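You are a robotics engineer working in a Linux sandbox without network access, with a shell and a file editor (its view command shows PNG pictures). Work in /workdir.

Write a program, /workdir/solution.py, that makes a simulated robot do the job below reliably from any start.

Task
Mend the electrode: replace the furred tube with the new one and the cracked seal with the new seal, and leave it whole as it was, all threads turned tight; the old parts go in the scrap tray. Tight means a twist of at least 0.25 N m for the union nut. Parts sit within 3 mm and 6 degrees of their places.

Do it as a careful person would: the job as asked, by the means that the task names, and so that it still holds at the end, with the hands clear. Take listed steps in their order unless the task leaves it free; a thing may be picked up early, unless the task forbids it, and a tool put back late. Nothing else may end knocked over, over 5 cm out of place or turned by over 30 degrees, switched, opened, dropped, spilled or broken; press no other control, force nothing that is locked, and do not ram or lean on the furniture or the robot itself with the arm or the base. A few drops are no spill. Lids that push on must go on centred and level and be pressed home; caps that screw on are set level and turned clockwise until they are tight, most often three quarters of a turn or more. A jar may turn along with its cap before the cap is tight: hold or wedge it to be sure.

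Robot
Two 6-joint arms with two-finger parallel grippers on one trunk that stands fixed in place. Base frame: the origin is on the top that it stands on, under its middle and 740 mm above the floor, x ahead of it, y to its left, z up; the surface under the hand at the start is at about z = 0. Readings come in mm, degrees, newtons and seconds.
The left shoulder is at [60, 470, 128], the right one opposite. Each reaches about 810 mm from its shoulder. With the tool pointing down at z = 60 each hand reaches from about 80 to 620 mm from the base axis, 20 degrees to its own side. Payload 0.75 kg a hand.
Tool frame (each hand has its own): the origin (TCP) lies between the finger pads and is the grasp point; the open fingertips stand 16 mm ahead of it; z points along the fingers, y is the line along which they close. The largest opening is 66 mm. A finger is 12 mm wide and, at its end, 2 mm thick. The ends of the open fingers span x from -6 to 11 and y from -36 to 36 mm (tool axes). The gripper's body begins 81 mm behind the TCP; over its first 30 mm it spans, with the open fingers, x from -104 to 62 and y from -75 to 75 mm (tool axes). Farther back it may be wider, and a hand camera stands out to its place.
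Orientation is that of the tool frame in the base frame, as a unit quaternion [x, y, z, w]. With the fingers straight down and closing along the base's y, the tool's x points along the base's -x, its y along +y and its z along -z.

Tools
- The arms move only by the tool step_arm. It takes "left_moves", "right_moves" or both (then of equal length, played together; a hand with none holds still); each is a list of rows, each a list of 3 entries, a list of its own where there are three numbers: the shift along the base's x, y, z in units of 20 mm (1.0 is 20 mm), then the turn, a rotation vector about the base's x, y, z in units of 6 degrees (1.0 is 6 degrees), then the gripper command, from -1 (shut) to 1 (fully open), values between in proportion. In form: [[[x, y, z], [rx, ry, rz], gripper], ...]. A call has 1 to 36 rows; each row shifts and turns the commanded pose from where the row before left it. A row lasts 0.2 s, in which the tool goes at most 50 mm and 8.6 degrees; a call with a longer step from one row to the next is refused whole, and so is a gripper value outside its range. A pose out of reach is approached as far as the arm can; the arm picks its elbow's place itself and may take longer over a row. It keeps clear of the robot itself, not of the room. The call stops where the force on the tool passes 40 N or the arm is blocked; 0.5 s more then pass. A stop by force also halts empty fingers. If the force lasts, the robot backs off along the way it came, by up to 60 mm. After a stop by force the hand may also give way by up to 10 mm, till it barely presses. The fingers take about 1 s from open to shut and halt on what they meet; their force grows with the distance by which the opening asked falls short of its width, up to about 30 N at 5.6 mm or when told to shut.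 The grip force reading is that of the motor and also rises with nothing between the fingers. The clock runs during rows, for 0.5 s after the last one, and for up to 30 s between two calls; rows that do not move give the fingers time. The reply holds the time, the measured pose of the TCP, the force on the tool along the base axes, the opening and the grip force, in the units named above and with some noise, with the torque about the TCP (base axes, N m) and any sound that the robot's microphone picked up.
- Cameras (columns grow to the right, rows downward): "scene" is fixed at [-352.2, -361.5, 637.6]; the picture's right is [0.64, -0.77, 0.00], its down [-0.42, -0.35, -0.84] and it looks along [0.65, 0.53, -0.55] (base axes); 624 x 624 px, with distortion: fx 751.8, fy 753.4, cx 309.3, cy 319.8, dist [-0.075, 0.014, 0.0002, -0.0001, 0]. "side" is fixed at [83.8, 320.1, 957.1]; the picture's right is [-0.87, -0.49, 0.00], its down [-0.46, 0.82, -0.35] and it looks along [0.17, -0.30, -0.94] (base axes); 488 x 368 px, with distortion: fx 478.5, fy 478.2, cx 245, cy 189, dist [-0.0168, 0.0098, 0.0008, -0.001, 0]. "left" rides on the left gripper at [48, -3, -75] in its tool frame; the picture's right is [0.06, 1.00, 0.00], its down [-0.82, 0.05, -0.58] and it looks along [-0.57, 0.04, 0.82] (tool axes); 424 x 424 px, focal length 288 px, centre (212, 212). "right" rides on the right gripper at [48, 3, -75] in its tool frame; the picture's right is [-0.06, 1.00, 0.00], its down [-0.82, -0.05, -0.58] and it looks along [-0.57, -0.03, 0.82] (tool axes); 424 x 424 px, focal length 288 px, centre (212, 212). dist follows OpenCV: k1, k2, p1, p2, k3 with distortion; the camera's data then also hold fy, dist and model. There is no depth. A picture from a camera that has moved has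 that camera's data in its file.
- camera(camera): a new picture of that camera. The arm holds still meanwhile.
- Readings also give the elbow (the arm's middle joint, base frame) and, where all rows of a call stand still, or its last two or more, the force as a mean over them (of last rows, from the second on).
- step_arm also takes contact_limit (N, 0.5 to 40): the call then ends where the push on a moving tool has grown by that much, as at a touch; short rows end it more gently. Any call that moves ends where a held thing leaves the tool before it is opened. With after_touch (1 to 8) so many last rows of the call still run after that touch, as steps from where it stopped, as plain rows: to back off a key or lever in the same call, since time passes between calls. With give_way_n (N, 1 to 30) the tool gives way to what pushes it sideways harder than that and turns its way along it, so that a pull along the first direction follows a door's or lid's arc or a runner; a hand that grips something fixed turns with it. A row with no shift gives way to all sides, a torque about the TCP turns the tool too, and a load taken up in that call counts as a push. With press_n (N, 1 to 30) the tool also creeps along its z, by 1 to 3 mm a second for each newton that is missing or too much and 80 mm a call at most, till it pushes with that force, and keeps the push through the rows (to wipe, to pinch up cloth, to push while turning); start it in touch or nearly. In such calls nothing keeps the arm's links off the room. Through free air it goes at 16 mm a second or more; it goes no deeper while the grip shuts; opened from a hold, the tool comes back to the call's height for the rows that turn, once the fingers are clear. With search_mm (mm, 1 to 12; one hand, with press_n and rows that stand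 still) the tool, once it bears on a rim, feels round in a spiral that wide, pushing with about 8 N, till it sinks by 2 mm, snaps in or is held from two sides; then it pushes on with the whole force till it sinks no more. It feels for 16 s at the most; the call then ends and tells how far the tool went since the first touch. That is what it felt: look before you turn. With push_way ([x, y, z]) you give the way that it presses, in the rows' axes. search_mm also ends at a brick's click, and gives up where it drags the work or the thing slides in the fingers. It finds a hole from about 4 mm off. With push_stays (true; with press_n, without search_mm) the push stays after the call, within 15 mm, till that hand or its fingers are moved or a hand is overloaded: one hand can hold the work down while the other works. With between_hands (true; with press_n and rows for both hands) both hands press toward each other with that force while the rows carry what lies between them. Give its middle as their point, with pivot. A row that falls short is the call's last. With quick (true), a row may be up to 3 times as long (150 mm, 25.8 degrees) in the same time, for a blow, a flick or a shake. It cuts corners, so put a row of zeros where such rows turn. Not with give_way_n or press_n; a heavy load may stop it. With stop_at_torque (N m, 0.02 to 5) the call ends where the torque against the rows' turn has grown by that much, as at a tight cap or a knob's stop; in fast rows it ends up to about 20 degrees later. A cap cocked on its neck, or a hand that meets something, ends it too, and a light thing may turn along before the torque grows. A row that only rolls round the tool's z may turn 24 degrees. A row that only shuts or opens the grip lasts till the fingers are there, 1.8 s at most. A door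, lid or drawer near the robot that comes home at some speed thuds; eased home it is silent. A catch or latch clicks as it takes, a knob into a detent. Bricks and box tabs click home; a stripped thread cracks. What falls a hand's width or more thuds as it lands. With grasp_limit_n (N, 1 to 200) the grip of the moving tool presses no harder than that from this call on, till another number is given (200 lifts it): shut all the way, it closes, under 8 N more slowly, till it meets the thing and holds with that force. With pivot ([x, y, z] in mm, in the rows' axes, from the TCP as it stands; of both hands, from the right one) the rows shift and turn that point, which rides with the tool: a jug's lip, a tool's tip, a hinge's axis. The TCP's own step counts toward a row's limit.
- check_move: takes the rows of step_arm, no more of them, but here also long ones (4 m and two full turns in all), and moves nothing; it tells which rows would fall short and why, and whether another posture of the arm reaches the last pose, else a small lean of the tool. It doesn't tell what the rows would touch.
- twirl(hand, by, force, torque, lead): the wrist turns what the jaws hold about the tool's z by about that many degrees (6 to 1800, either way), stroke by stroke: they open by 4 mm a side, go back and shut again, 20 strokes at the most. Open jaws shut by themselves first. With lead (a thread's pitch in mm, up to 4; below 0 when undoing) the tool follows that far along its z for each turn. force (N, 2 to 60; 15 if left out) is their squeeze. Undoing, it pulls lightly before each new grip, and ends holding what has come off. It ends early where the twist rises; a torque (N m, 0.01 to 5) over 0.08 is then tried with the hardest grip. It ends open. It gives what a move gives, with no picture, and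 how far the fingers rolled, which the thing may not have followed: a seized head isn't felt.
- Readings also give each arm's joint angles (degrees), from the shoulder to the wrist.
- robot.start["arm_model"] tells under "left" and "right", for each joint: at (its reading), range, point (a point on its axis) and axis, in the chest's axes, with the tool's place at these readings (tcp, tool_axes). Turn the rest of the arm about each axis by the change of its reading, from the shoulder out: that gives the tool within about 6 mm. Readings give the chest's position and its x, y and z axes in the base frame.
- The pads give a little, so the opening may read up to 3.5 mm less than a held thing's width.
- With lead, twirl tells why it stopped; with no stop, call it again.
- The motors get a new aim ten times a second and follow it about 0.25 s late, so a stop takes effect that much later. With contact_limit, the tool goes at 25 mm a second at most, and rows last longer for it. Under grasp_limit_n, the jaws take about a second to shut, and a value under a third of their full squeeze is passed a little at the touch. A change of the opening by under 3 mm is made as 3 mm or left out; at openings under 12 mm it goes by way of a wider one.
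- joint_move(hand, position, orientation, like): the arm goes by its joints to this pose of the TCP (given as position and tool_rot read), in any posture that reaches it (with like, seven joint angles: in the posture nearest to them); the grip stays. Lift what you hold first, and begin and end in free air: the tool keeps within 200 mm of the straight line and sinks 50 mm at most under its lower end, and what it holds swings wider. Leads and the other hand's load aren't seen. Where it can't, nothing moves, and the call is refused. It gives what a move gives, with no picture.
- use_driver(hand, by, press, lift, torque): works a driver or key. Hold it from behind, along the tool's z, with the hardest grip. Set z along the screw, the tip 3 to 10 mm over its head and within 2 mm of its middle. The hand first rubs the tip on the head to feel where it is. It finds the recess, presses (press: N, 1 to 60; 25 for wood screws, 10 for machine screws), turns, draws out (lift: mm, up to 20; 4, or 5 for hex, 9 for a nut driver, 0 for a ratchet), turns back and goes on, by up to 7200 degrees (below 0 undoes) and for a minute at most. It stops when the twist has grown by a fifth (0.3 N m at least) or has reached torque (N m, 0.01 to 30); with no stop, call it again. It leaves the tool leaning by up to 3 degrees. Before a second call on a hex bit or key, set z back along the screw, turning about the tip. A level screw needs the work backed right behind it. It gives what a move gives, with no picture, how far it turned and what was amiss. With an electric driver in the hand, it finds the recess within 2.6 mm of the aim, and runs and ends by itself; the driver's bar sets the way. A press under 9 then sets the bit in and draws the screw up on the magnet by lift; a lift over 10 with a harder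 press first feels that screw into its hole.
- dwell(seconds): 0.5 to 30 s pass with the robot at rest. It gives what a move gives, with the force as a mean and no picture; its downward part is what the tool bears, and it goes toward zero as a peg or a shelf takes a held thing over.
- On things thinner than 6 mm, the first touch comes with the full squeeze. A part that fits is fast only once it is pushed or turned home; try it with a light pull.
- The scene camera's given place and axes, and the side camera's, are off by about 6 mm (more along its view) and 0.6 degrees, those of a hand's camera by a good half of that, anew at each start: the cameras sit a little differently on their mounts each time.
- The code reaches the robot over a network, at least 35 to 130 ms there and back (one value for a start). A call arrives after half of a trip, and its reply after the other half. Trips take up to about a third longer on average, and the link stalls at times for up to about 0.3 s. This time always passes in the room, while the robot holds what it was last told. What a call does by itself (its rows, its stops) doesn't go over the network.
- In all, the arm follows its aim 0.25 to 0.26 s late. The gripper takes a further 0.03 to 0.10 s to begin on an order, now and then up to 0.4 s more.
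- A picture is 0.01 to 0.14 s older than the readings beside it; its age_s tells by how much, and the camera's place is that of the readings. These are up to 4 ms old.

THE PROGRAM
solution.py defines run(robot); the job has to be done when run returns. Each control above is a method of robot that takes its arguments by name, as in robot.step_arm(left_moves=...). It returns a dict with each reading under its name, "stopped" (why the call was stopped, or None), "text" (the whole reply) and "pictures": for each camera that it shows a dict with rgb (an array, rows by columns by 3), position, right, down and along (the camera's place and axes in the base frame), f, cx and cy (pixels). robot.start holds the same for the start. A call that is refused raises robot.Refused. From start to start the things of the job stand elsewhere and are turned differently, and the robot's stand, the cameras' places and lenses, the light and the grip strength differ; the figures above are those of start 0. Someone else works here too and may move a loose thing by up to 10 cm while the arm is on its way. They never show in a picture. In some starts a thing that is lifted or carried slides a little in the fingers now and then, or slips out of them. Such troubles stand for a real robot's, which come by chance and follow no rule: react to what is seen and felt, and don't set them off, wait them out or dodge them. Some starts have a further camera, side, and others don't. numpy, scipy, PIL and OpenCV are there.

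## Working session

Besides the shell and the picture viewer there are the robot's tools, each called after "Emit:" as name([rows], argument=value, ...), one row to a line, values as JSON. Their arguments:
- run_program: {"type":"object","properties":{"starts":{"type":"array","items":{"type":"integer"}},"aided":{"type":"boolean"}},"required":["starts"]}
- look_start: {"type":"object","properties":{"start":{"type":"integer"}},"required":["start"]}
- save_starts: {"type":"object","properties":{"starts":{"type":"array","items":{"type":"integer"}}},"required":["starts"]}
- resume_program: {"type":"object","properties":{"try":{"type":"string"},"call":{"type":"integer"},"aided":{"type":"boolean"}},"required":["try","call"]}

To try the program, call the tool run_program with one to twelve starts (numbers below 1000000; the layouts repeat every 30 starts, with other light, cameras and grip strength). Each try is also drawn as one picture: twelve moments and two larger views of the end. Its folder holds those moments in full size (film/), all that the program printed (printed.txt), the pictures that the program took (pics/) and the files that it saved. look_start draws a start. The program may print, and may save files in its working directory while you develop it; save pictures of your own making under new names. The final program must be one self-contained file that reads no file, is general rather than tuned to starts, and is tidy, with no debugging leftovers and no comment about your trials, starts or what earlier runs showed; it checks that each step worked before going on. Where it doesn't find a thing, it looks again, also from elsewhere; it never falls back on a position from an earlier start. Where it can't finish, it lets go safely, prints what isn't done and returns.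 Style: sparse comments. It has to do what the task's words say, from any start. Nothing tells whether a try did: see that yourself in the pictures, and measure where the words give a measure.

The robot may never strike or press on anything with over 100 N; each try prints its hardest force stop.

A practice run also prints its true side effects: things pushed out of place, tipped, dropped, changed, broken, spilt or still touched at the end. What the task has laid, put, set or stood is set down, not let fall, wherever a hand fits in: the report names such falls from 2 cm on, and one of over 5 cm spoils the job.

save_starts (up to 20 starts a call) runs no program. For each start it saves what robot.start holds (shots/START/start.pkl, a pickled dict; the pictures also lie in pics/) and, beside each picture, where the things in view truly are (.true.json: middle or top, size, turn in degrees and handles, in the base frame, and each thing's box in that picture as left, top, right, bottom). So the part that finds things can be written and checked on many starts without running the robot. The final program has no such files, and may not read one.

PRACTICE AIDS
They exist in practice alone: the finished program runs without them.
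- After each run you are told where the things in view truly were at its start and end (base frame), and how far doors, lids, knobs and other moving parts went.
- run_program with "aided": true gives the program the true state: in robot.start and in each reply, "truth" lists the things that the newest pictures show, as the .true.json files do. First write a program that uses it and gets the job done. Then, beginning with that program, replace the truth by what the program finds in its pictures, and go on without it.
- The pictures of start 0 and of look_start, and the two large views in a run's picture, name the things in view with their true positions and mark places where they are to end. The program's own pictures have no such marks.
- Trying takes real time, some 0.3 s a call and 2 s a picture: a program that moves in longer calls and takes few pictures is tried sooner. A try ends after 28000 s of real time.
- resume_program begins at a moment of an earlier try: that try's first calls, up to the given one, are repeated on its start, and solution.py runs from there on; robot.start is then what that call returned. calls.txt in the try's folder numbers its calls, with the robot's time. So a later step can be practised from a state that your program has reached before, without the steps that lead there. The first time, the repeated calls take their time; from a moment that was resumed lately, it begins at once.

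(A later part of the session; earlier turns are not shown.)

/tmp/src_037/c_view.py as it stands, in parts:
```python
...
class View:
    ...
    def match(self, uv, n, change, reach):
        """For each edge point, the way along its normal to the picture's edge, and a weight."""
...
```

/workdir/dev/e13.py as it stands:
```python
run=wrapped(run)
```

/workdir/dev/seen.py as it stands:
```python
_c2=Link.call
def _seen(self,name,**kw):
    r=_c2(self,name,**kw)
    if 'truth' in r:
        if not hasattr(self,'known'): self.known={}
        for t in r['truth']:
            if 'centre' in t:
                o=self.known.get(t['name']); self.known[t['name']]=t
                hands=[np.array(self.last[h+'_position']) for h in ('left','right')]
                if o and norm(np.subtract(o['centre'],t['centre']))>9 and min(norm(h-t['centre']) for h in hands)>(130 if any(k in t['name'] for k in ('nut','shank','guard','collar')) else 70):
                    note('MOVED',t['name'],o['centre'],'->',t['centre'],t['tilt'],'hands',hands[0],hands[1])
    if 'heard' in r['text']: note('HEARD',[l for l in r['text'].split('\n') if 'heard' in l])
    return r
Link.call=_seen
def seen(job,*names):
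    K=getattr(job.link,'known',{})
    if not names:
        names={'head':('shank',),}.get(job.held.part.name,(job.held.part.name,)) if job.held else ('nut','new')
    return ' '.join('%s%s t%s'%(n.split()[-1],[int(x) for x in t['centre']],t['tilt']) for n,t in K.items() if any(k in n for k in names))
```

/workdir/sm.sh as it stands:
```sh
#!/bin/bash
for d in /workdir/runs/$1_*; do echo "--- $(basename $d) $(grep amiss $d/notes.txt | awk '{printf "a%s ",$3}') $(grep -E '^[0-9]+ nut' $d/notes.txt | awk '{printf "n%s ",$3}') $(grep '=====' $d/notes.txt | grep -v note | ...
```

```bash
cd /workdir; for f in $(grep -l "left the" runs/0[23]*/notes.txt); do echo "== $f"; grep -n -B3 -A3 "left the" $f | grep -v '^[0-9]*- ' | cut -c1-230 | head -9; done 2>/dev/null | head -120; cmp solution.py /tmp/final_037.py
```

```text
== runs/022_start2/notes.txt
85-190 sight stand 1 0.91 43 [0.55, -1.85, 1.76, -0.37, 1.72, 1.25]  tube[310, 150, 83] t0 seal[290, -60, 17] t0 nut[400, 383, 31] t0
86-192 take new seal [-0.32, 0.87, -0.33, -0.34, -0.22, -0.16]
87-194 took 32.8 6.2 [-1.44, 2.03, -4.22, -0.1, -0.12, -0.52] tube[310, 150, 83] t0 seal[290, -60, 18] t3 nut[400, 383, 31] t0
88:195 STOP step_arm stopped in row 3 (left hand): the held thing left the tool; the commanded pose is now the measured one
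89-195 Traceback (most recent call last):
--
107:<run_path>.Trouble: stopped in row 3 (left hand): the held thing left the tool; the commanded pose is now the measured one
108-
== runs/024_start32/notes.txt
89-203 lower [0.43, -0.48, 84.32] 0.56 [-3.2, 4.5, 12.1] seal[311, 149, 86] t4
90-204 lower [0.43, -0.58, 84.32] 0.56 [-3.9, 4.5, 11.0] seal[311, 149, 86] t4
91-205 SEARCH [-6.9, 5.73, 81.23] ['the left tool went since the first touch: [-7.7, 6.7, -3.0]'] seal[308, 150, 86] t2
92:206 STOP step_arm stopped in row 1 (left hand): the held thing left the tool; the commanded pose is now the measured one
93-206 Traceback (most recent call last):
--
114:<run_path>.Trouble: stopped in row 1 (left hand): the held thing left the tool; the commanded pose is now the measured one
115-
== runs/024_start33/notes.txt
110-271 lower [-7.93, -9.83, 86.51] 3.18 [-0.4, -4.8, -0.1] seal[153, 41, 89] t0
111-272 lower [-7.97, -9.89, 86.4] 3.07 [3.5, 20.4, 15.6] seal[153, 42, 89] t1
112-273 SEARCH [-11.43, -11.06, 86.65] ['the right tool went since the first touch: [-3.5, -1.5, 0.0]'] seal[150, 42, 89] t3
113:274 STOP step_arm stopped in row 3 (right hand): the held thing left the tool; the commanded pose is now the measured one
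114-274 Traceback (most recent call last):
--
135:<run_path>.Trouble: stopped in row 3 (right hand): the held thing left the tool; the commanded pose is now the measured one
136-
== runs/024_start39/notes.txt
15-49 ===== park_head 90.6
16-51 sight holder 1 0.87 142 [-0.67, 1.21, -0.43, -0.74, 0.83, 0.23]  tube[240, -62, 49] t0 seal[240, -112, 17] t0 nut[260, 100, 98] t0
17-57 took head 19.8 10.0 [-0.47, 0.57, 0.85, 0.17, -0.04, -0.12] tube[240, -62, 49] t0 seal[240, -112, 17] t0 nut[260, 100, 98] t0
18:60 STOP step_arm stopped in row 6 (left hand): the held thing left the tool; the commanded pose is now the measured one
19-60 MOVED union nut [260.0, 100.0, 108.0] -> [260.0, 100.0, 98.0] 0 hands [260.6, 96.5, 231.8] [256.7, -332.8, 322.7]
20-60 Traceback (most recent call last):
--
38:<run_path>.Trouble: stopped in row 6 (left hand): the held thing left the tool; the commanded pose is now the measured one
39-
== runs/026_start82/notes.txt
20-55 sight holder 2 0.92 136.03 [-1.88, 2.87, -1.7, 0.39, 0.13, 0.18]  tube[240, -62, 49] t0 seal[240, -112, 17] t0 nut[261, 100, 98] t0
21-62 took head 19.8 11.0 [-0.19, -0.01, 0.32, 0.05, -0.06, 0.11] tube[240, -62, 49] t0 seal[240, -112, 17] t0 nut[260, 99, 98] t0
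22-65 MOVED electrode tip [261.0, 101.0, 179.0] -> [260.0, 100.0, 162.0] 1 hands [259.0, 94.8, 232.3] [256.2, -332.4, 322.5]
23:66 STOP step_arm stopped in row 1 (left hand): the held thing left the tool; the commanded pose is now the measured one
24:66 RETRY stopped in row 1 (left hand): the held thing left the tool; the commanded pose is now the measured one tube[240, -62, 49] t0 seal[240, -112, 17] t0 shank[261, 100, 113] t0 guard[261, 100, 129] t0 nut[260, 100, 98] t0 t
25-74 sight holder g 0.89 57.14 [-2.37, 2.54, -2.21, 0.38, 0.13, 0.18]  tube[240, -62, 49] t0 seal[240, -112, 17] t0 nut[260, 100, 98] t0
26-77 sight holder 2 0.87 126.39 [-2.78, 2.49, -1.88, 0.24, 0.01, 0.21]  tube[240, -62, 49] t0 seal[240, -112, 17] t0 nut[260, 100, 98] t0
27-77 spot union nut 0.66 91.77 [0.07, 0.0, 72.95] 0.02 tube[240, -62, 49] t0 seal[240, -112, 17] t0 nut[260, 100, 98] t0
== runs/027_start64/notes.txt
157-323 nip 63.2 [0.01, 0.07, 0.28] [-8.9, 8.9, 4.4] []
158-324 nip 56.8 [0.08, -0.14, 0.17] [-10.5, 8.2, 11.4] []
159-325 nip 51.7 [0.02, -0.07, 0.41] [-15.1, 19.8, 7.0] []
160:326 STOP step_arm stopped in row 1 (left hand): the held thing left the tool; the commanded pose is now the measured one
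161:326 RETRY stopped in row 1 (left hand): the held thing left the tool; the commanded pose is now the measured one tube[213, 47, 84] t4 seal[213, 47, 87] t4 shank[214, 45, 114] t4 guard[215, 45, 123] t3 nut[213, 47, 92] t3 tip[2
162-334 sight holder 2 0.77 168.48 [2.12, -1.33, 3.33, -0.07, 3.84, 0.77]  tube[210, 51, 83] t0 seal[210, 50, 85] t0 nut[210, 50, 91] t0
163-336 sight holder 2 0.64 132.52 [2.27, -2.71, 2.95, 0.36, 4.0, 1.72]  tube[210, 51, 83] t0 seal[210, 50, 85] t0 nut[210, 50, 91] t0
164-343 STOP step_arm stopped in row 3 (left hand): the torque grew by the amount asked; the commanded pose is now the measured one
== runs/028_start102/notes.txt
143-284 nip 65.6 [0.18, -0.07, 0.17] [-6.2, 3.1, 7.8] []
144-285 nip 59.9 [0.77, -0.06, 0.35] [-6.9, 2.5, 9.3] []
145-286 nip 53.5 [-0.06, -0.25, 0.2] [-10.9, 12.4, 9.3] []
146:287 STOP step_arm stopped in row 1 (left hand): the held thing left the tool; the commanded pose is now the measured one
147:287 RETRY stopped in row 1 (left hand): the held thing left the tool; the commanded pose is now the measured one tube[213, 47, 84] t4 seal[213, 47, 87] t3 shank[214, 46, 114] t3 guard[215, 46, 123] t3 nut[213, 47, 92] t3 tip[2
148-296 sight holder 2 0.83 181.12 [0.11, -2.97, 1.47, -0.43, 5.79, 1.03]  tube[210, 51, 83] t0 seal[209, 51, 85] t0 nut[210, 51, 91] t0
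149-298 sight holder 2 0.7 167.22 [0.25, -2.74, 1.65, 0.14, 5.7, 2.63]  tube[210, 51, 83] t0 seal[209, 51, 85] t0 nut[210, 51, 91] t0
150-308 STOP step_arm stopped in row 3 (left hand): the torque grew by the amount asked; the commanded pose is now the measured one
== runs/029_start110/notes.txt
52-128 took cracked seal 33.8 8.9 [-1.83, 1.32, -0.17, 0.14, -0.02, 0.14] tube[140, -12, 49] t0 seal[140, -62, 17] t0 nut[250, 381, 31] t0
53-132 tray 0.76 [235.13, -74.01, 0.0] tray[272, -56, 13] t0
54-134 laid 34.2 [229.13, -55.19, 6.99] tray[272, -56, 13] t0 tube[266, -56, 8] t90 seal[255, -37, 13] t15
55:135 STOP step_arm stopped in row 1 (left hand): the held thing left the tool; the commanded pose is now the measured one
56:135 RETRY stopped in row 1 (left hand): the held thing left the tool; the commanded pose is now the measured one tube[140, -12, 49] t0 seal[140, -62, 17] t0 shank[250, 381, 53] t0 guard[250, 381, 62] t0 nut[250, 381, 31] t0 tip
57-144 sight holder 2 0.75 122.27 [-12.37, -11.21, -6.97, 6.66, -2.56, -4.89]  tube[140, -12, 49] t0 seal[140, -62, 17] t0 nut[250, 381, 31] t0
58-146 sight holder 2 0.73 132.68 [-12.94, -11.89, -6.62, 7.65, -0.59, -6.13]  tube[140, -12, 49] t0 seal[140, -62, 17] t0 nut[250, 381, 31] t0
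59-150 took cracked seal 23.6 6.3 [-3.78, 0.46, -1.53, 0.03, 0.53, 0.38] tube[140, -12, 49] t0 seal[140, -62, 17] t0 nut[250, 381, 31] t0
== runs/029_start114/notes.txt
108-229 spot head 0.94 115.71 [-1.38, 0.8, 9.02] 1.7 tube[160, 0, 83] t0 seal[160, 1, 85] t0 nut[250, 232, 31] t0
109-231 sight rest 2 0.82 137.0 [-0.77, -1.01, 1.13, 0.11, 4.43, 0.92]  tube[160, 0, 83] t0 seal[160, 1, 85] t0 nut[250, 232, 31] t0
110-234 took head 19.6 11.6 [-2.23, 0.25, 0.07, 0.28, 0.04, 0.33] tube[160, 0, 83] t0 seal[160, 1, 85] t0 nut[250, 232, 31] t0
111:237 STOP step_arm stopped in row 5 (left hand): the held thing left the tool; the commanded pose is now the measured one
112-237 MOVED union nut [249.0, 231.0, 51.0] -> [251.0, 233.0, 31.0] 0 hands [247.5, 225.4, 168.7] [266.7, -329.5, 319.3]
113:237 RETRY stopped in row 5 (left hand): the held thing left the tool; the commanded pose is now the measured one tube[160, 0, 83] t0 seal[160, 1, 85] t0 shank[250, 233, 53] t0 guard[251, 233, 62] t0 nut[251, 233, 31] t0 tip[25
114-245 sight rest 2 0.73 127.97 [0.75, -1.24, 1.24, 0.58, 4.86, 0.53]  tube[160, 0, 83] t0 seal[160, 1, 85] t0 nut[251, 233, 31] t0
115-245 spot head 0.95 118.93 [-0.34, 1.66, 8.13] 2.13 tube[160, 0, 83] t0 seal[160, 1, 85] t0 nut[251, 233, 31] t0
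116-247 sight rest 2 0.81 129.87 [1.14, -0.81, -0.19, 0.03, 5.52, 0.57]  tube[160, 0, 83] t0 seal[160, 1, 85] t0 nut[251, 233, 31] t0
== runs/031_start135/notes.txt
115-236 sight holder 2 0.86 211.19 [3.72, 5.41, -1.04, -2.18, 0.94, 0.72] [0.04, -1.23, 133.19] seal[259, 100, 137] t3
116-238 held 20 0.82 [0.78, 0.02, -1.27, 0.42, 2.46, -0.0]
117-238 sight holder 2 0.8 147.93 [3.69, 5.91, -0.88, -2.21, 1.38, 0.88] [-1.3, 0.82, 89.69] seal[259, 101, 92] t2
118:239 STOP step_arm stopped in row 1 (left hand): the held thing left the tool; the commanded pose is now the measured one
119:239 RETRY stopped in row 1 (left hand): the held thing left the tool; the commanded pose is now the measured one tube[260, 101, 83] t0 seal[265, 106, 86] t14 shank[351, 332, 53] t0 guard[350, 332, 62] t0 nut[350, 332, 31] t0 t
120-247 sight holder 2 0.72 198.71 [7.09, 1.45, -0.45, -2.53, 1.55, 0.7]  tube[260, 101, 83] t1 seal[267, 104, 86] t15 nut[350, 332, 31] t0
121-247 spot new seal 0.0 0.0 [-96.0, -58.0, 0.0] 0.0 tube[260, 101, 83] t1 seal[267, 104, 86] t15 nut[350, 332, 31] t0
122-250 hunt 0.83 [324.06, 152.31, 4.8] seal[267, 104, 86] t15
== runs/032_start140/notes.txt
95-210 heading 0 0 78.52 8
96-212 sight stand g 0.13 5.75 [-22.62, -5.55, -7.08, 5.07, -5.45, -8.23]  tube[159, 150, 83] t0 seal[140, -62, 17] t0 nut[251, 381, 31] t0
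97-216 took new seal 31.0 6.5 [-0.86, 0.52, -1.3, -0.06, -0.07, 0.22] tube[159, 150, 83] t0 seal[132, -71, 15] t22 nut[251, 381, 31] t0
98:217 STOP step_arm stopped in row 2 (left hand): the held thing left the tool; the commanded pose is now the measured one
99:217 RETRY stopped in row 2 (left hand): the held thing left the tool; the commanded pose is now the measured one tube[159, 150, 83] t0 seal[129, -76, 15] t8 shank[250, 381, 53] t0 guard[250, 381, 62] t0 nut[251, 381, 31] t0 tip
100-226 sight stand 2 0.65 97.19 [-20.13, -5.65, -9.2, 4.28, -4.57, -7.81]  tube[159, 150, 83] t0 seal[123, -74, 13] t20 nut[251, 381, 31] t0
101-226 spot new seal 0.8 105.0 [-25.31, -58.84, 10.94] 19.15 tube[159, 150, 83] t0 seal[123, -74, 13] t20 nut[251, 381, 31] t0
102-226 spot new seal 0.79 103.0 [-25.44, -59.69, 9.5] 20.86 tube[159, 150, 83] t0 seal[123, -74, 13] t20 nut[251, 381, 31] t0
```

```bash
cd /workdir; cat mk.sh; ./mk.sh dev/e13.py; ls dev; cat dev/dbg.py 2>/dev/null | head -150
```

```text
#!/bin/bash
cd /workdir; cat src/[a-h]_*.py dev/dbg.py dev/seen.py "$@" > solution.py
a1.py
a10.py
a11.py
a2.py
a3.py
a4.py
a5.py
a6.py
a7.py
a8.py
a9.py
ba.py
ba1.pkl
ba2.py
base0.py
bp.py
common.py
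dbg.py
e1.py
e10.py
e11.py
e12.py
e13.py
e14.py
e15.py
e2.py
e3.py
e4.py
e5.py
e6.py
e7.py
e8.py
e9.py
ed.py
f1.py
k1.npy
k1.py
k2.py
kin0.py
lib.py
mk_tubeset.py
mkset.py
mod0.py
p1.py
p10.py
p2.py
p3.py
p4.py
p5.py
p6.py
p7.py
p8.py
p9.py
plot.py
rp.py
seen.py
sets.py
t1.py
t2.py
t3.py
t4.py
t_a.py
t_f.py
t_g.py
t_gl.py
t_gl2.py
t_h161.py
t_head.py
t_heldstat.py
t_leaf.py
t_nut.py
t_open.py
t_ret.py
t_ring.py
t_sight.py
t_tq.py
t_tube.py
t_tube2.py
tr.py
v1.py
v2.py
vis0.py
import pickle as _pk, os as _os, traceback as _tb
LOG=[]; NOTES=[]
_call=Link.call
def _logged(self,name,**kw):
    r=_call(self,name,**kw)
    d=dict(r); LOG.append((name,kw,d))
    if r.get('stopped'): note('STOP',name,r['stopped'])
    return r
Link.call=_logged
def note(*a):
    NOTES.append('%d '%len(LOG)+' '.join(str(np.round(x,2).tolist()) if isinstance(x,(np.ndarray,float,np.floating)) else str(x) for x in a))
def extra(r): return [l for l in r['text'].split('\n') if not l.startswith(('left_','right_','chest','clock','left joints','right joints'))]
def truth(r,*names):
    return ['%s %s t%s'%(t['name'].split()[-1] if 'new' not in t['name'] else t['name'],t['centre'],t.get('tilt')) for t in r.get('truth',[]) if 'centre' in t and any(n in t['name'] for n in names)]
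def draw(view, solids, others=(), scale=2, crop=(0,0,424,300)):
    P,n,ch=view.edges(solids,others)
    im=cv2.resize((255*(view.rgb/255.)**0.75).astype(np.uint8),None,fx=scale,fy=scale,interpolation=cv2.INTER_CUBIC)
    if len(P):
        uv=view.pixels(P); sh,w=view.match(uv,n,ch,2)
        for p,s_,w_ in zip((uv+0.5)*scale-0.5,sh,w):
            cv2.circle(im,(int(p[0]*16),int(p[1]*16)),14,(255,255,0) if w_>0.3 and abs(s_)<1 else (255,0,255),-1,cv2.LINE_AA,4)
    if crop: im=im[crop[1]*scale:crop[3]*scale,crop[0]*scale:crop[2]*scale]
    return np.ascontiguousarray(im[...,::-1])
_fs=View.fit_solids
DRAW=True
def _fit_solids(self,T,solids,others,*a,**k):
    r=_fs(self,T,solids,others,*a,**k)
    if DRAW:
        _fit_solids.n+=1
        im=draw(self,placed(solids,r[0]),others,crop=(0,0,424,300) if self.rgb.shape[0]==424 else None)
        cv2.putText(im,'%d %.2f %d'%(len(LOG),r[1],r[2]),(5,30),0,0.9,(0,255,255),2)
        cv2.imwrite('fit_%04d_%03d.jpg'%(len(LOG),_fit_solids.n),im)
    return r
_fit_solids.n=0
View.fit_solids=_fit_solids
def wrapped(f):
    def run(robot):
        try: f(robot)
        except Exception: note(_tb.format_exc()); print(_tb.format_exc()[-160:])
        finally:
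            _pk.dump([('start',{},robot.start)]+LOG,open('log.pkl','wb')); open('notes.txt','w').write('\n'.join(NOTES)+'\n')
    return run
```

Emit:
run_program(starts=[205,235,265,295], aided=true)

```text
start 205: the program ran to its end; ended at 505 s after 365 calls; force stops 0; side effects: none; picture: runs/041_start205/film.png
truly, at the start (base frame, mm): new tube middle [140.0, -112.0, 49.0], turned -90.0 degrees; new seal middle [140.0, -162.0, 17.0], turned -90.0 degrees; electrode shank middle [160.0, 50.0, 113.0], turned -90.0 degrees; spatter guard middle [160.0, 50.0, 122.0], turned -90.0 degrees; union nut middle [160.0, 50.0, 91.0], turned -90.0 degrees; electrode tip middle [160.0, 50.0, 162.0], turned -90.0 degrees; scrap tray top [270.0, -150.0, 4.0], turned -90.0 degrees; electrode holder middle [160.0, 50.0, 43.0], turned -90.0 degrees; leaflet middle [427.0, 207.0, 133.0], turned -78.0 degrees; scrap tray middle [270.0, -150.0, 13.0], turned -90.0 degrees
truly, at the end (base frame, mm): new tube middle [160.0, 50.0, 83.0], turned -88.0 degrees; new seal middle [160.0, 51.0, 85.0], turned -91.0 degrees; electrode shank middle [160.0, 51.0, 113.0], turned -89.0 degrees; spatter guard middle [160.0, 50.0, 121.0], turned -134.0 degrees; union nut middle [160.0, 50.0, 90.0], turned -133.0 degrees; electrode tip middle [160.0, 51.0, 162.0], turned -89.0 degrees; furred tube middle [258.0, -155.0, 9.0], turned -21.0 degrees; cracked seal middle [290.0, -182.0, 7.0], turned -73.0 degrees; scrap tray top [275.0, -141.0, 4.0], turned -90.0 degrees; leaflet middle [427.0, 207.0, 133.0], turned -78.0 degrees; scrap tray middle [275.0, -141.0, 13.0], turned -90.0 degrees; electrode holder middle [160.0, 50.0, 43.0], turned -90.0 degrees
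The electrode is mended.

start 235: the program ran to its end; ended at 452 s after 337 calls; force stops 0; side effects: none; picture: runs/041_start235/film.png
truly, at the start (base frame, mm): new tube middle [140.0, -112.0, 49.0], turned -90.0 degrees; new seal middle [140.0, -162.0, 17.0], turned -90.0 degrees; electrode shank middle [160.0, 50.0, 113.0], turned -90.0 degrees; spatter guard middle [160.0, 50.0, 122.0], turned -90.0 degrees; union nut middle [160.0, 50.0, 91.0], turned -90.0 degrees; electrode tip middle [160.0, 50.0, 162.0], turned -90.0 degrees; scrap tray top [270.0, -150.0, 4.0], turned -90.0 degrees; leaflet middle [427.0, 207.0, 133.0], turned -78.0 degrees; electrode holder middle [160.0, 50.0, 43.0], turned -90.0 degrees; scrap tray middle [270.0, -150.0, 13.0], turned -90.0 degrees
truly, at the end (base frame, mm): new tube middle [160.0, 50.0, 83.0], turned -89.0 degrees; new seal middle [160.0, 50.0, 85.0], turned -101.0 degrees; electrode shank middle [160.0, 51.0, 113.0], turned -89.0 degrees; spatter guard middle [160.0, 51.0, 121.0], turned -129.0 degrees; union nut middle [160.0, 50.0, 90.0], turned -129.0 degrees; electrode tip middle [160.0, 51.0, 162.0], turned -89.0 degrees; furred tube middle [260.0, -155.0, 9.0], turned -20.0 degrees; cracked seal middle [299.0, -160.0, 7.0], turned -72.0 degrees; scrap tray top [277.0, -143.0, 4.0], turned -89.0 degrees; leaflet middle [427.0, 207.0, 133.0], turned -78.0 degrees; scrap tray middle [277.0, -143.0, 13.0], turned -89.0 degrees; electrode holder middle [160.0, 50.0, 43.0], turned -91.0 degrees
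The electrode is mended.

start 265: the program ran to its end; ended at 443 s after 324 calls; force stops 0; side effects: none; picture: runs/041_start265/film.png
truly, at the start (base frame, mm): new tube middle [140.0, -112.0, 49.0], turned -90.0 degrees; new seal middle [140.0, -162.0, 17.0], turned -90.0 degrees; electrode shank middle [160.0, 50.0, 113.0], turned -90.0 degrees; spatter guard middle [160.0, 50.0, 122.0], turned -90.0 degrees; union nut middle [160.0, 50.0, 91.0], turned -90.0 degrees; electrode tip middle [160.0, 50.0, 162.0], turned -90.0 degrees; scrap tray top [270.0, -150.0, 4.0], turned -90.0 degrees; leaflet middle [427.0, 207.0, 133.0], turned -78.0 degrees; electrode holder middle [160.0, 50.0, 43.0], turned -90.0 degrees; scrap tray middle [270.0, -150.0, 13.0], turned -90.0 degrees
truly, at the end (base frame, mm): new tube middle [160.0, 50.0, 83.0], turned -89.0 degrees; new seal middle [160.0, 50.0, 85.0], turned -102.0 degrees; electrode shank middle [160.0, 50.0, 113.0], turned -90.0 degrees; spatter guard middle [160.0, 50.0, 121.0], turned -141.0 degrees; union nut middle [160.0, 50.0, 90.0], turned -139.0 degrees; electrode tip middle [160.0, 50.0, 162.0], turned -90.0 degrees; furred tube middle [259.0, -153.0, 9.0], turned -22.0 degrees; cracked seal middle [288.0, -183.0, 7.0], turned -74.0 degrees; scrap tray top [274.0, -143.0, 4.0], turned -90.0 degrees; leaflet middle [427.0, 207.0, 133.0], turned -78.0 degrees; scrap tray middle [274.0, -143.0, 13.0], turned -90.0 degrees; electrode holder middle [160.0, 50.0, 43.0], turned -91.0 degrees
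The electrode is mended.

start 295: the program ran to its end; ended at 432 s after 314 calls; force stops 0; side effects: none; picture: runs/041_start295/film.png
truly, at the start (base frame, mm): new tube middle [140.0, -112.0, 49.0], turned -90.0 degrees; new seal middle [140.0, -162.0, 17.0], turned -90.0 degrees; electrode shank middle [160.0, 50.0, 113.0], turned -90.0 degrees; spatter guard middle [160.0, 50.0, 122.0], turned -90.0 degrees; union nut middle [160.0, 50.0, 91.0], turned -90.0 degrees; electrode tip middle [160.0, 50.0, 162.0], turned -90.0 degrees; scrap tray top [270.0, -150.0, 4.0], turned -90.0 degrees; leaflet middle [427.0, 207.0, 133.0], turned -78.0 degrees; electrode holder middle [160.0, 50.0, 43.0], turned -90.0 degrees; scrap tray middle [270.0, -150.0, 13.0], turned -90.0 degrees
truly, at the end (base frame, mm): new tube middle [160.0, 50.0, 83.0], turned -87.0 degrees; new seal middle [160.0, 50.0, 85.0], turned -99.0 degrees; electrode shank middle [160.0, 50.0, 113.0], turned -88.0 degrees; spatter guard middle [160.0, 50.0, 121.0], turned -132.0 degrees; union nut middle [160.0, 50.0, 90.0], turned -130.0 degrees; electrode tip middle [160.0, 50.0, 162.0], turned -88.0 degrees; furred tube middle [257.0, -151.0, 9.0], turned -21.0 degrees; cracked seal middle [297.0, -144.0, 7.0], turned -85.0 degrees; scrap tray top [277.0, -140.0, 4.0], turned -90.0 degrees; leaflet middle [427.0, 207.0, 133.0], turned -78.0 degrees; scrap tray middle [277.0, -140.0, 13.0], turned -90.0 degrees; electrode holder middle [160.0, 50.0, 43.0], turned -90.0 degrees
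The electrode is mended.
```

```bash
cd /workdir; cp /tmp/final_037.py solution.py; ./sm.sh 041; grep -v '^ ' runs/041_start205/notes.txt | cut -c1-200 | sed -n 1,140p | grep -n -B6 -A22 -E 'RETRY' | head -90
```

```text
--- 041_start205 a0.86  n6.87 n6.96 n6.73 n0.06  stand_back
217 STOP step_arm stopped in row 6 (right hand): the held thing left the tool; the commanded pose is now the measured one
217 RETRY stopped in row 6 (right hand): the held thing left the tool; the commanded pose is now the measured one tube[160, 50, 83
--- 041_start235 a1.06  n6.87 n6.83 n6.73 n-0.06  stand_back
273 SEARCH [-0.13, -3.2, 65.63] ['the left tool went since the first touch: [-0.3, -1.2, -18.7]', 'stopped in row 3 (left hand): i
--- 041_start265 a0.7  n6.74 n6.92 n6.76 n-0.26  stand_back
--- 041_start295 a0.5  n6.92 n6.94 n6.93 n-0.17  stand_back
99-212 sight holder 2 0.61 129.22 [6.41, 1.09, -0.56, 0.33, 1.6, -1.07] [-0.39, -0.43, 137.94] seal[159, 49, 141] t1
100-214 held 1 0.9 [-0.06, 0.02, 0.22, -0.02, -0.42, 0.0]
101-214 sight holder 7 0.59 121.93 [6.52, 0.61, -0.65, 0.23, 1.6, -1.15] [0.19, 0.21, 129.41] seal[159, 50, 133] t3
102-216 held 1 0.88 [-0.05, -0.03, 0.1, -0.01, -0.24, -0.0]
103-216 sight holder 7 0.58 121.18 [6.23, 0.65, -0.37, 0.26, 1.5, -1.18] [0.27, 0.52, 131.49] seal[159, 50, 135] t3
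104-217 STOP step_arm stopped in row 6 (right hand): the held thing left the tool; the commanded pose is now the measured one
105:217 RETRY stopped in row 6 (right hand): the held thing left the tool; the commanded pose is now the measured one tube[160, 50, 83] t0 seal[157, 49, 87] t7 shank[251, 283, 53] t0 guard[250, 282, 62] t
106-225 sight holder 2 0.61 95.26 [4.41, -0.29, 0.15, 0.63, 0.77, -1.26]  tube[160, 50, 83] t0 seal[157, 49, 87] t7 nut[251, 283, 31] t0
107-225 spot new seal 0.87 88.0 [-3.08, -1.56, 83.66] 6.3 tube[160, 50, 83] t0 seal[157, 49, 87] t7 nut[251, 283, 31] t0
108-227 sight holder 7 0.52 75.8 [6.56, 0.74, 0.13, -0.38, 1.5, -1.67]  tube[160, 50, 83] t0 seal[157, 49, 87] t7 nut[251, 283, 31] t0
109-227 spot new seal 0.9 86.0 [-2.28, -1.65, 85.32] 6.74 tube[160, 50, 83] t0 seal[157, 49, 87] t7 nut[251, 283, 31] t0
110-227 close [0.8, -0.09, 1.66]
111-234 took new seal 33.9 6.4 [-0.15, -0.54, -0.61, 0.58, 0.09, 0.71] tube[160, 50, 83] t0 seal[157, 49, 87] t7 nut[251, 283, 31] t0
112-238 held 1 0.95 [-0.87, -0.28, 1.14, 2.62, -0.35, -0.04]
113-238 sight holder 2 0.6 134.35 [6.12, 0.73, 0.03, 0.04, 1.46, -1.02] [0.2, -0.69, 152.22] seal[159, 49, 155] t3
114-240 held 1 0.93 [-0.25, -0.03, 0.59, 0.54, -0.7, -0.01]
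115-240 sight holder 2 0.62 131.71 [6.5, 0.51, -0.39, 0.17, 1.65, -1.29] [1.85, 0.83, 129.17] seal[161, 50, 133] t2
116-243 held 1 0.94 [-0.01, -0.0, 0.07, 0.09, -0.18, -0.0]
117-243 sight holder 2 0.65 138.06 [6.4, 0.57, -0.39, 0.24, 1.59, -1.37] [-0.14, -0.08, 133.71] seal[159, 49, 138] t2
118-245 held 30 0.8 [1.24, -0.09, -2.1, -0.86, 1.91, 0.02]
119-245 sight holder 7 0.55 100.49 [6.19, 0.85, 0.07, 0.23, 1.61, -1.68] [-1.03, -1.57, 86.84] seal[158, 49, 88] t2
120-254 held 30 0.8 [0.34, 0.28, -2.12, -0.14, 1.11, 0.0]
121-254 sight holder 7 0.49 88.98 [6.09, 1.02, -0.21, -0.07, 1.64, -1.64] [0.1, -0.36, 88.73] seal[160, 51, 90] t1
122-255 lower [-0.31, -0.37, 83.95] 0.37 [2.8, 16.2, 2.1] seal[160, 51, 85] t1
123-256 lower [-0.27, -0.17, 83.92] 0.37 [1.7, 8.6, 13.2] seal[160, 51, 85] t1
124-257 lower [-0.3, -0.08, 83.94] 0.08 [-2.7, -18.0, 4.1] seal[160, 51, 85] t0
125-262 sight holder 7 0.53 90.34 [5.98, 0.96, -0.05, 0.0, 1.35, -1.53]  tube[160, 50, 83] t0 seal[160, 51, 85] t0 nut[251, 283, 31] t0
126-262 spot new seal 0.85 82.0 [-0.06, 0.91, 82.37] 1.26 tube[160, 50, 83] t0 seal[160, 51, 85] t0 nut[251, 283, 31] t0
127-262 amiss 0.86 seal[160, 51, 85] t0
```

```bash
cd /workdir; cat dev/seen.py; cat dev/tr.py; grep -v '^ ' runs/041_start205/notes.txt | grep -E 'held|took|=====|laid|MOVED' | cut -c1-150
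```

```text
_c2=Link.call
def _seen(self,name,**kw):
    r=_c2(self,name,**kw)
    if 'truth' in r:
        if not hasattr(self,'known'): self.known={}
        for t in r['truth']:
            if 'centre' in t:
                o=self.known.get(t['name']); self.known[t['name']]=t
                hands=[np.array(self.last[h+'_position']) for h in ('left','right')]
                if o and norm(np.subtract(o['centre'],t['centre']))>9 and min(norm(h-t['centre']) for h in hands)>(130 if any(k in t['name'] for k in ('nut','shank','guard','collar')) else 70):
                    note('MOVED',t['name'],o['centre'],'->',t['centre'],t['tilt'],'hands',hands[0],hands[1])
    if 'heard' in r['text']: note('HEARD',[l for l in r['text'].split('\n') if 'heard' in l])
    return r
Link.call=_seen
def seen(job,*names):
    K=getattr(job.link,'known',{})
    if not names:
        names={'head':('shank',),}.get(job.held.part.name,(job.held.part.name,)) if job.held else ('nut','new')
    return ' '.join('%s%s t%s'%(n.split()[-1],[int(x) for x in t['centre']],t['tilt']) for n,t in K.items() if any(k in n for k in names))
from lib import *
np.set_printoptions(precision=1,suppress=True,linewidth=250)
run,name,a,b=sys.argv[1],sys.argv[2],int(sys.argv[3]),int(sys.argv[4])
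log=load(run)
class RB: start=log[0][2]
link=Link(RB); L=Hand(link,name); cmd=L.reading()
for i,(n,kw,r) in enumerate(log[1:b+1],1):
    if 'left_position' in r: link.last=r
    for row in kw.get(name+'_moves',[]): cmd=moved(cmd,np.r_[np.array(row[0])*20,np.array(row[1])*6])
    if n=='joint_move' and kw['hand']==name: cmd=pose(kw['position'],Rot.from_quat(kw['orientation']).as_rotvec(degrees=True))
    if r.get('stopped') or 'out of reach' in r['text']: cmd=L.reading()
    if i>=a:
        q=L.joints(L.reading())
        if n=='camera': print(i,'camera',kw['camera'])
        else: print(i,len(kw.get(name+'_moves',[])),L.reading()[:3,3],'q',q,'e',np.array2string(L.joints(cmd)-q,precision=2),'F',np.array(L.read('ft_force')),L.width(),L.read('grasp_force'),[(t['name'][-5:],t['centre'],t['tilt']) for t in r.get('truth',[]) if 'centre' in t and any(k in t['name'] for k in sys.argv[5:])],r.get('stopped') or '',[l for l in extra(r) if 'stops so far' not in l] or '')
0 ===== survey 0.0
11 ===== undo_nut 17.6
61 ===== park_head 104.3
76 took head 19.5 9.9 [0.74, -1.06, 0.58, -0.24, -0.15, -0.16] tube[140, -112, 49] t0 seal[140, -162, 17] t0 nut[160, 51, 98] t0
80 held 30 0.82 [-1.38, -0.2, 0.64, -0.1, -0.46, 0.0]
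84 held 13 0.84 [0.29, -0.28, -0.73, 0.36, 0.28, -0.01]
86 held 1 0.89 [-0.25, 0.22, 0.09, -0.27, -0.3, 0.01]
89 held 1 0.87 [0.14, -0.18, -0.16, 0.24, 0.14, -0.01]
101 ===== scrap_tube 151.2
115 took furred tube 7.8 20.4 [0.2, -0.71, 0.75, 0.14, -0.49, -0.29] tube[140, -112, 49] t0 seal[140, -162, 17] t0 nut[251, 283, 31] t0
127 laid 7.8 [256.04, -170.31, 29.07] [255.05, -171.34, 27.78] tray[275, -141, 13] t0 tube[258, -155, 17] t78
134 ===== scrap_seal 200.6
144 took cracked seal 33.9 5.7 [-0.26, -0.53, -1.4, 0.09, -0.02, -0.42] tube[140, -112, 49] t0 seal[140, -162, 17] t0 nut[251, 283, 31] t0
153 laid 33.9 [10.0, -36.0, 4.0] 96.32 51.11 [295.91, -181.41, 4.01] tray[275, -141, 13] t0 tube[258, -155, 9] t90 seal[289, -182, 8] t1
159 ===== fit_tube 236.6
170 took new tube 7.8 21.7 [-1.21, -0.82, -0.72, 0.24, -0.14, -0.45] tube[141, -112, 49] t1 seal[140, -162, 17] t0 nut[251, 283, 31] t0
176 held 30 0.63 [0.25, 0.45, -0.66, -0.46, -0.23, 0.01]
178 held 30 0.61 [0.24, 0.33, -1.0, -0.29, -0.45, 0.01]
179 held 30 0.62 [0.27, 0.32, -0.96, -0.28, -0.39, 0.01]
181 held 30 0.78 [0.01, 0.35, -0.81, -0.28, -0.51, 0.01]
184 held 30 0.74 [0.16, -0.04, -0.12, 0.04, 0.06, -0.0]
200 ===== fit_seal 289.4
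208 took new seal 34.3 6.5 [-0.9, -1.27, 0.23, -0.09, -0.06, 0.14] tube[160, 50, 83] t0 seal[141, -162, 17] t0 nut[251, 283, 31] t0
212 held 1 0.93 [-0.84, -0.07, 1.64, -0.07, -2.15, 0.0]
214 held 1 0.9 [-0.06, 0.02, 0.22, -0.02, -0.42, 0.0]
216 held 1 0.88 [-0.05, -0.03, 0.1, -0.01, -0.24, -0.0]
217 STOP step_arm stopped in row 6 (right hand): the held thing left the tool; the commanded pose is now the measured one
217 RETRY stopped in row 6 (right hand): the held thing left the tool; the commanded pose is now the measured one tube[160, 50, 83] t0 seal[157, 49, 8
234 took new seal 33.9 6.4 [-0.15, -0.54, -0.61, 0.58, 0.09, 0.71] tube[160, 50, 83] t0 seal[157, 49, 87] t7 nut[251, 283, 31] t0
238 held 1 0.95 [-0.87, -0.28, 1.14, 2.62, -0.35, -0.04]
240 held 1 0.93 [-0.25, -0.03, 0.59, 0.54, -0.7, -0.01]
243 held 1 0.94 [-0.01, -0.0, 0.07, 0.09, -0.18, -0.0]
245 held 30 0.8 [1.24, -0.09, -2.1, -0.86, 1.91, 0.02]
254 held 30 0.8 [0.34, 0.28, -2.12, -0.14, 1.11, 0.0]
262 ===== return_head 363.7
273 took head 19.5 9.5 [-0.39, 0.35, -0.49, 0.4, 0.09, -0.02] tube[160, 50, 83] t0 seal[160, 51, 85] t0 nut[251, 283, 31] t0
277 held 30 0.77 [-0.47, 0.05, 0.49, -0.43, -0.54, 0.01]
279 held 30 0.82 [0.05, -0.01, 0.1, 0.01, 0.03, -0.0]
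281 held 30 0.84 [-0.02, -0.05, -0.14, 0.05, -0.05, -0.0]
286 held 1 0.87 [-0.02, -0.04, -0.0, 0.06, -0.02, -0.0]
292 held 30 0.82 [0.05, 0.0, 0.03, -0.02, 0.05, 0.0]
296 held 30 0.81 [0.01, 0.07, 0.04, -0.1, 0.02, 0.0]
309 ===== tighten_nut 418.7
362 ===== stand_back 500.1
```

```bash
cd /workdir; python - <<'E'
import glob,re,ast
for f in sorted(glob.glob('runs/0[34]*/notes.txt')):
    step=''; out=[]; last=''
    for l in open(f):
        if '=====' in l: step=l.split()[2]
        if ' took ' in l: last=l.split('[')[0].strip()
        m=re.match(r'(\d+) held (\d+) ([\d.]+) (\[.*\])',l)
        if m and float(m[3])>0.7:
            v=ast.literal_eval(m[4])
            if (v[0]**2+v[1]**2+v[2]**2)**.5>4: out.append(f'{step} {m[1]} slide {v} after {last}')
        if 'STOP' in l and 'left the tool' in l: out.append(f'{step} {l[:50]} after {last}')
    if out: print(f.split('/')[1], *out, sep='\n    ')
E
```

```text
030_start122
    fit_tube 158 slide [1.11, 0.03, -4.12, -0.06, -1.2, 0.0] after 152 took new tube 7.7 20.0
    fit_seal 210 slide [1.76, 0.17, -4.27, -2.43, 1.73, 0.09] after 206 took new seal 33.9 8.4
031_start134
    park_head 76 slide [-28.26, -2.07, 3.58, 1.43, -20.29, -0.13] after 69 took head 19.8 10.3
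031_start135
    fit_seal 239 STOP step_arm stopped in row 1 (left hand): th after 228 took new seal 33.8 5.4
031_start138
    park_head 80 slide [-23.36, 1.36, 6.71, -0.76, -15.64, 0.04] after 73 took head 19.8 11.4
031_start140
    fit_seal 262 slide [7.85, 0.03, -1.09, -1.15, 4.61, 0.02] after 258 took new seal 33.8 5.3
032_start138
    park_head 75 slide [-4.99, -1.4, 1.11, 0.88, -3.03, -0.02] after 68 took head 19.8 10.5
032_start140
    fit_seal 217 STOP step_arm stopped in row 2 (left hand): th after 216 took new seal 31.0 6.5
032_start144
    fit_tube 169 slide [-7.43, 0.09, -1.79, -0.11, -9.55, 0.01] after 161 took new tube 8.0 17.2
032_start149
    fit_seal 218 slide [-3.91, -0.06, 1.29, 0.19, -3.13, -0.0] after 214 took new seal 34.2 6.6
033_start134
    park_head 74 slide [-26.39, -1.0, 5.56, 0.79, -18.56, -0.08] after 68 took head 19.8 9.8
035_start161
    fit_seal 220 slide [0.07, -0.05, -4.01, 1.14, -0.43, -0.01] after 199 took new seal 34.1 7.7
035_start170
    return_head 342 slide [-4.59, -0.96, -1.03, 0.56, -2.58, -0.01] after 337 took head 19.5 10.2
036_start180
    park_head 77 slide [-4.04, -0.82, 0.32, 0.62, -2.9, -0.01] after 73 took head 19.8 9.8
041_start205
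    fit_seal 217 STOP step_arm stopped in row 6 (right hand): t after 208 took new seal 34.3 6.5
```

```bash
cd /workdir; ./mk.sh dev/e13.py
```

```text
(no output)
```

Emit:
run_program(starts=[205,135,114,82], aided=true)

```text
start 205: the program ran to its end; ended at 466 s after 329 calls; force stops 0; side effects: none; picture: runs/042_start205/film.png
truly, at the start (base frame, mm): new tube middle [140.0, -112.0, 49.0], turned -90.0 degrees; new seal middle [140.0, -162.0, 17.0], turned -90.0 degrees; electrode shank middle [160.0, 50.0, 113.0], turned -90.0 degrees; spatter guard middle [160.0, 50.0, 122.0], turned -90.0 degrees; union nut middle [160.0, 50.0, 91.0], turned -90.0 degrees; electrode tip middle [160.0, 50.0, 162.0], turned -90.0 degrees; scrap tray top [270.0, -150.0, 4.0], turned -90.0 degrees; electrode holder middle [160.0, 50.0, 43.0], turned -90.0 degrees; leaflet middle [427.0, 207.0, 133.0], turned -78.0 degrees; scrap tray middle [270.0, -150.0, 13.0], turned -90.0 degrees
truly, at the end (base frame, mm): new tube middle [160.0, 50.0, 83.0], turned -89.0 degrees; new seal middle [160.0, 51.0, 85.0], turned -69.0 degrees; electrode shank middle [160.0, 51.0, 113.0], turned -90.0 degrees; spatter guard middle [160.0, 51.0, 121.0], turned -133.0 degrees; union nut middle [160.0, 51.0, 90.0], turned -132.0 degrees; electrode tip middle [160.0, 51.0, 162.0], turned -90.0 degrees; furred tube middle [260.0, -152.0, 9.0], turned -22.0 degrees; cracked seal middle [290.0, -180.0, 7.0], turned -73.0 degrees; scrap tray top [274.0, -143.0, 4.0], turned -90.0 degrees; leaflet middle [427.0, 207.0, 133.0], turned -78.0 degrees; scrap tray middle [274.0, -143.0, 13.0], turned -90.0 degrees; electrode holder middle [160.0, 51.0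, 43.0], turned -90.0 degrees
The electrode is mended.

start 135: the program ran to its end; ended at 440 s after 329 calls; force stops 0; side effects: none; picture: runs/042_start135/film.png
truly, at the start (base frame, mm): new tube middle [240.0, -62.0, 49.0], turned -90.0 degrees; new seal middle [240.0, -112.0, 17.0], turned -90.0 degrees; electrode shank middle [260.0, 100.0, 113.0], turned -90.0 degrees; spatter guard middle [260.0, 100.0, 122.0], turned -90.0 degrees; union nut middle [260.0, 100.0, 91.0], turned -90.0 degrees; electrode tip middle [260.0, 100.0, 162.0], turned -90.0 degrees; scrap tray top [370.0, -100.0, 4.0], turned -90.0 degrees; electrode holder middle [260.0, 100.0, 43.0], turned -90.0 degrees; scrap tray middle [370.0, -100.0, 13.0], turned -90.0 degrees; leaflet middle [504.0, 216.0, 133.0], turned -96.0 degrees
truly, at the end (base frame, mm): new tube middle [260.0, 100.0, 83.0], turned -77.0 degrees; new seal middle [260.0, 100.0, 85.0], turned -64.0 degrees; electrode shank middle [260.0, 100.0, 113.0], turned -90.0 degrees; spatter guard middle [260.0, 100.0, 121.0], turned -130.0 degrees; union nut middle [260.0, 100.0, 90.0], turned -130.0 degrees; electrode tip middle [260.0, 100.0, 162.0], turned -90.0 degrees; furred tube middle [354.0, -104.0, 9.0], turned -23.0 degrees; cracked seal middle [379.0, -123.0, 7.0], turned -159.0 degrees; scrap tray top [372.0, -97.0, 4.0], turned -90.0 degrees; leaflet middle [504.0, 216.0, 133.0], turned -96.0 degrees; electrode holder middle [260.0, 100.0, 43.0], turned -89.0 degrees; scrap tray middle [372.0, -97.0, 13.0], turned -90.0 degrees
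The electrode is mended.

start 114: the program ran to its end; ended at 313 s after 215 calls; force stops 0; side effects: el seal old was dropped, not set down; picture: runs/042_start114/film.png
truly, at the start (base frame, mm): new tube middle [140.0, -162.0, 49.0], turned -90.0 degrees; new seal middle [140.0, -212.0, 17.0], turned -90.0 degrees; electrode shank middle [160.0, 0.0, 113.0], turned -90.0 degrees; spatter guard middle [160.0, 0.0, 122.0], turned -90.0 degrees; union nut middle [160.0, 0.0, 91.0], turned -90.0 degrees; electrode tip middle [160.0, 0.0, 162.0], turned -90.0 degrees; scrap tray top [152.0, -301.0, 4.0], turned 180.0 degrees; scrap tray middle [152.0, -301.0, 13.0], turned 180.0 degrees
truly, at the end (base frame, mm): new tube middle [140.0, -162.0, 49.0], turned -90.0 degrees; new seal middle [140.0, -212.0, 17.0], turned -90.0 degrees; electrode shank middle [250.0, 232.0, 53.0], turned -63.0 degrees; spatter guard middle [250.0, 232.0, 62.0], turned 85.0 degrees; union nut middle [250.0, 232.0, 31.0], turned 85.0 degrees; electrode tip middle [250.0, 232.0, 102.0], turned -63.0 degrees; furred tube middle [150.0, -262.0, 9.0], turned 78.0 degrees; cracked seal middle [138.0, -300.0, 7.0], turned 87.0 degrees; scrap tray top [156.0, -301.0, 4.0], turned 180.0 degrees; scrap tray middle [156.0, -301.0, 13.0], turned 180.0 degrees; leaflet middle [494.0, 56.0, 133.0], turned -88.0 degrees; electrode holder middle [160.0, 0.0, 43.0], turned -90.0 degrees
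Stopped: the cracked seal is not in the fingers. Not done: laying the cracked seal in the tray, fitting the new tube, fitting the new seal, putting the head back, tightening the union nut, taking the hands clear.

start 82: the program ran to its end; ended at 446 s after 345 calls; force stops 0; side effects: none; picture: runs/042_start82/film.png
truly, at the start (base frame, mm): new tube middle [240.0, -62.0, 49.0], turned -90.0 degrees; new seal middle [240.0, -112.0, 17.0], turned -90.0 degrees; electrode shank middle [260.0, 100.0, 113.0], turned -90.0 degrees; spatter guard middle [260.0, 100.0, 122.0], turned -90.0 degrees; union nut middle [260.0, 100.0, 91.0], turned -90.0 degrees; electrode tip middle [260.0, 100.0, 162.0], turned -90.0 degrees; scrap tray top [370.0, -100.0, 4.0], turned -90.0 degrees; electrode holder middle [260.0, 100.0, 43.0], turned -90.0 degrees; scrap tray middle [370.0, -100.0, 13.0], turned -90.0 degrees; leaflet middle [534.0, 219.0, 133.0], turned -104.0 degrees
truly, at the end (base frame, mm): new tube middle [260.0, 100.0, 83.0], turned -79.0 degrees; new seal middle [260.0, 100.0, 85.0], turned -64.0 degrees; electrode shank middle [260.0, 100.0, 113.0], turned -90.0 degrees; spatter guard middle [260.0, 100.0, 121.0], turned -130.0 degrees; union nut middle [260.0, 100.0, 90.0], turned -130.0 degrees; electrode tip middle [260.0, 100.0, 162.0], turned -90.0 degrees; furred tube middle [355.0, -105.0, 9.0], turned -23.0 degrees; cracked seal middle [381.0, -119.0, 7.0], turned -158.0 degrees; scrap tray top [373.0, -97.0, 4.0], turned -90.0 degrees; electrode holder middle [260.0, 100.0, 43.0], turned -90.0 degrees; leaflet middle [534.0, 219.0, 133.0], turned -104.0 degrees; scrap tray middle [373.0, -97.0, 13.0], turned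 -90.0 degrees
The electrode is mended.
```

```bash
cd /workdir; cp /tmp/final_037.py solution.py; ./sm.sh 042
```

```text
--- 042_start114  n6.77 n6.62  scrap_seal
94 RETRY the head does not stand in its rest tube[140, -162, 49] t0 seal[140, -212, 17] t0 shank[251, 232, 53] t0 guard[251, 232, 
171 STOP step_arm stopped in row 6 (right hand): the held thing left the tool; the commanded pose is now the measured one
171 MOVED furred tube [146.0, -280.0, 9.0] -> [150.0, -262.0, 9.0] 90 hands [255.9, 335.6, 322.5] [161.1, -334.4, 171.0]
171 MOVED cracked seal [109.0, -380.0, 199.0] -> [138.0, -300.0, 7.0] 180 hands [255.9, 335.6, 322.5] [161.1, -334.4, 171.0]
171 HEARD ['heard: thud']
171 RETRY stopped in row 6 (right hand): the held thing left the tool; the commanded pose is now the measured one tube[140, -162, 
184 RETRY the cracked seal is not in the fingers tube[140, -162, 49] t0 seal[140, -212, 17] t0 shank[250, 232, 53] t0 guard[250, 2
197 RETRY the cracked seal is not in the fingers tube[140, -162, 49] t0 seal[140, -212, 17] t0 shank[250, 232, 53] t0 guard[250, 2
209 RETRY the cracked seal is not in the fingers tube[140, -162, 49] t0 seal[140, -212, 17] t0 shank[250, 232, 53] t0 guard[250, 2
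--- 042_start135 a0.4  n6.84 n6.37 n7.03 n0.02  stand_back
--- 042_start205 a0.77  n6.91 n6.93 n6.76 n0.03  stand_back
--- 042_start82 a0.25  n6.87 n6.9 n6.81 n-0.16  stand_back
```

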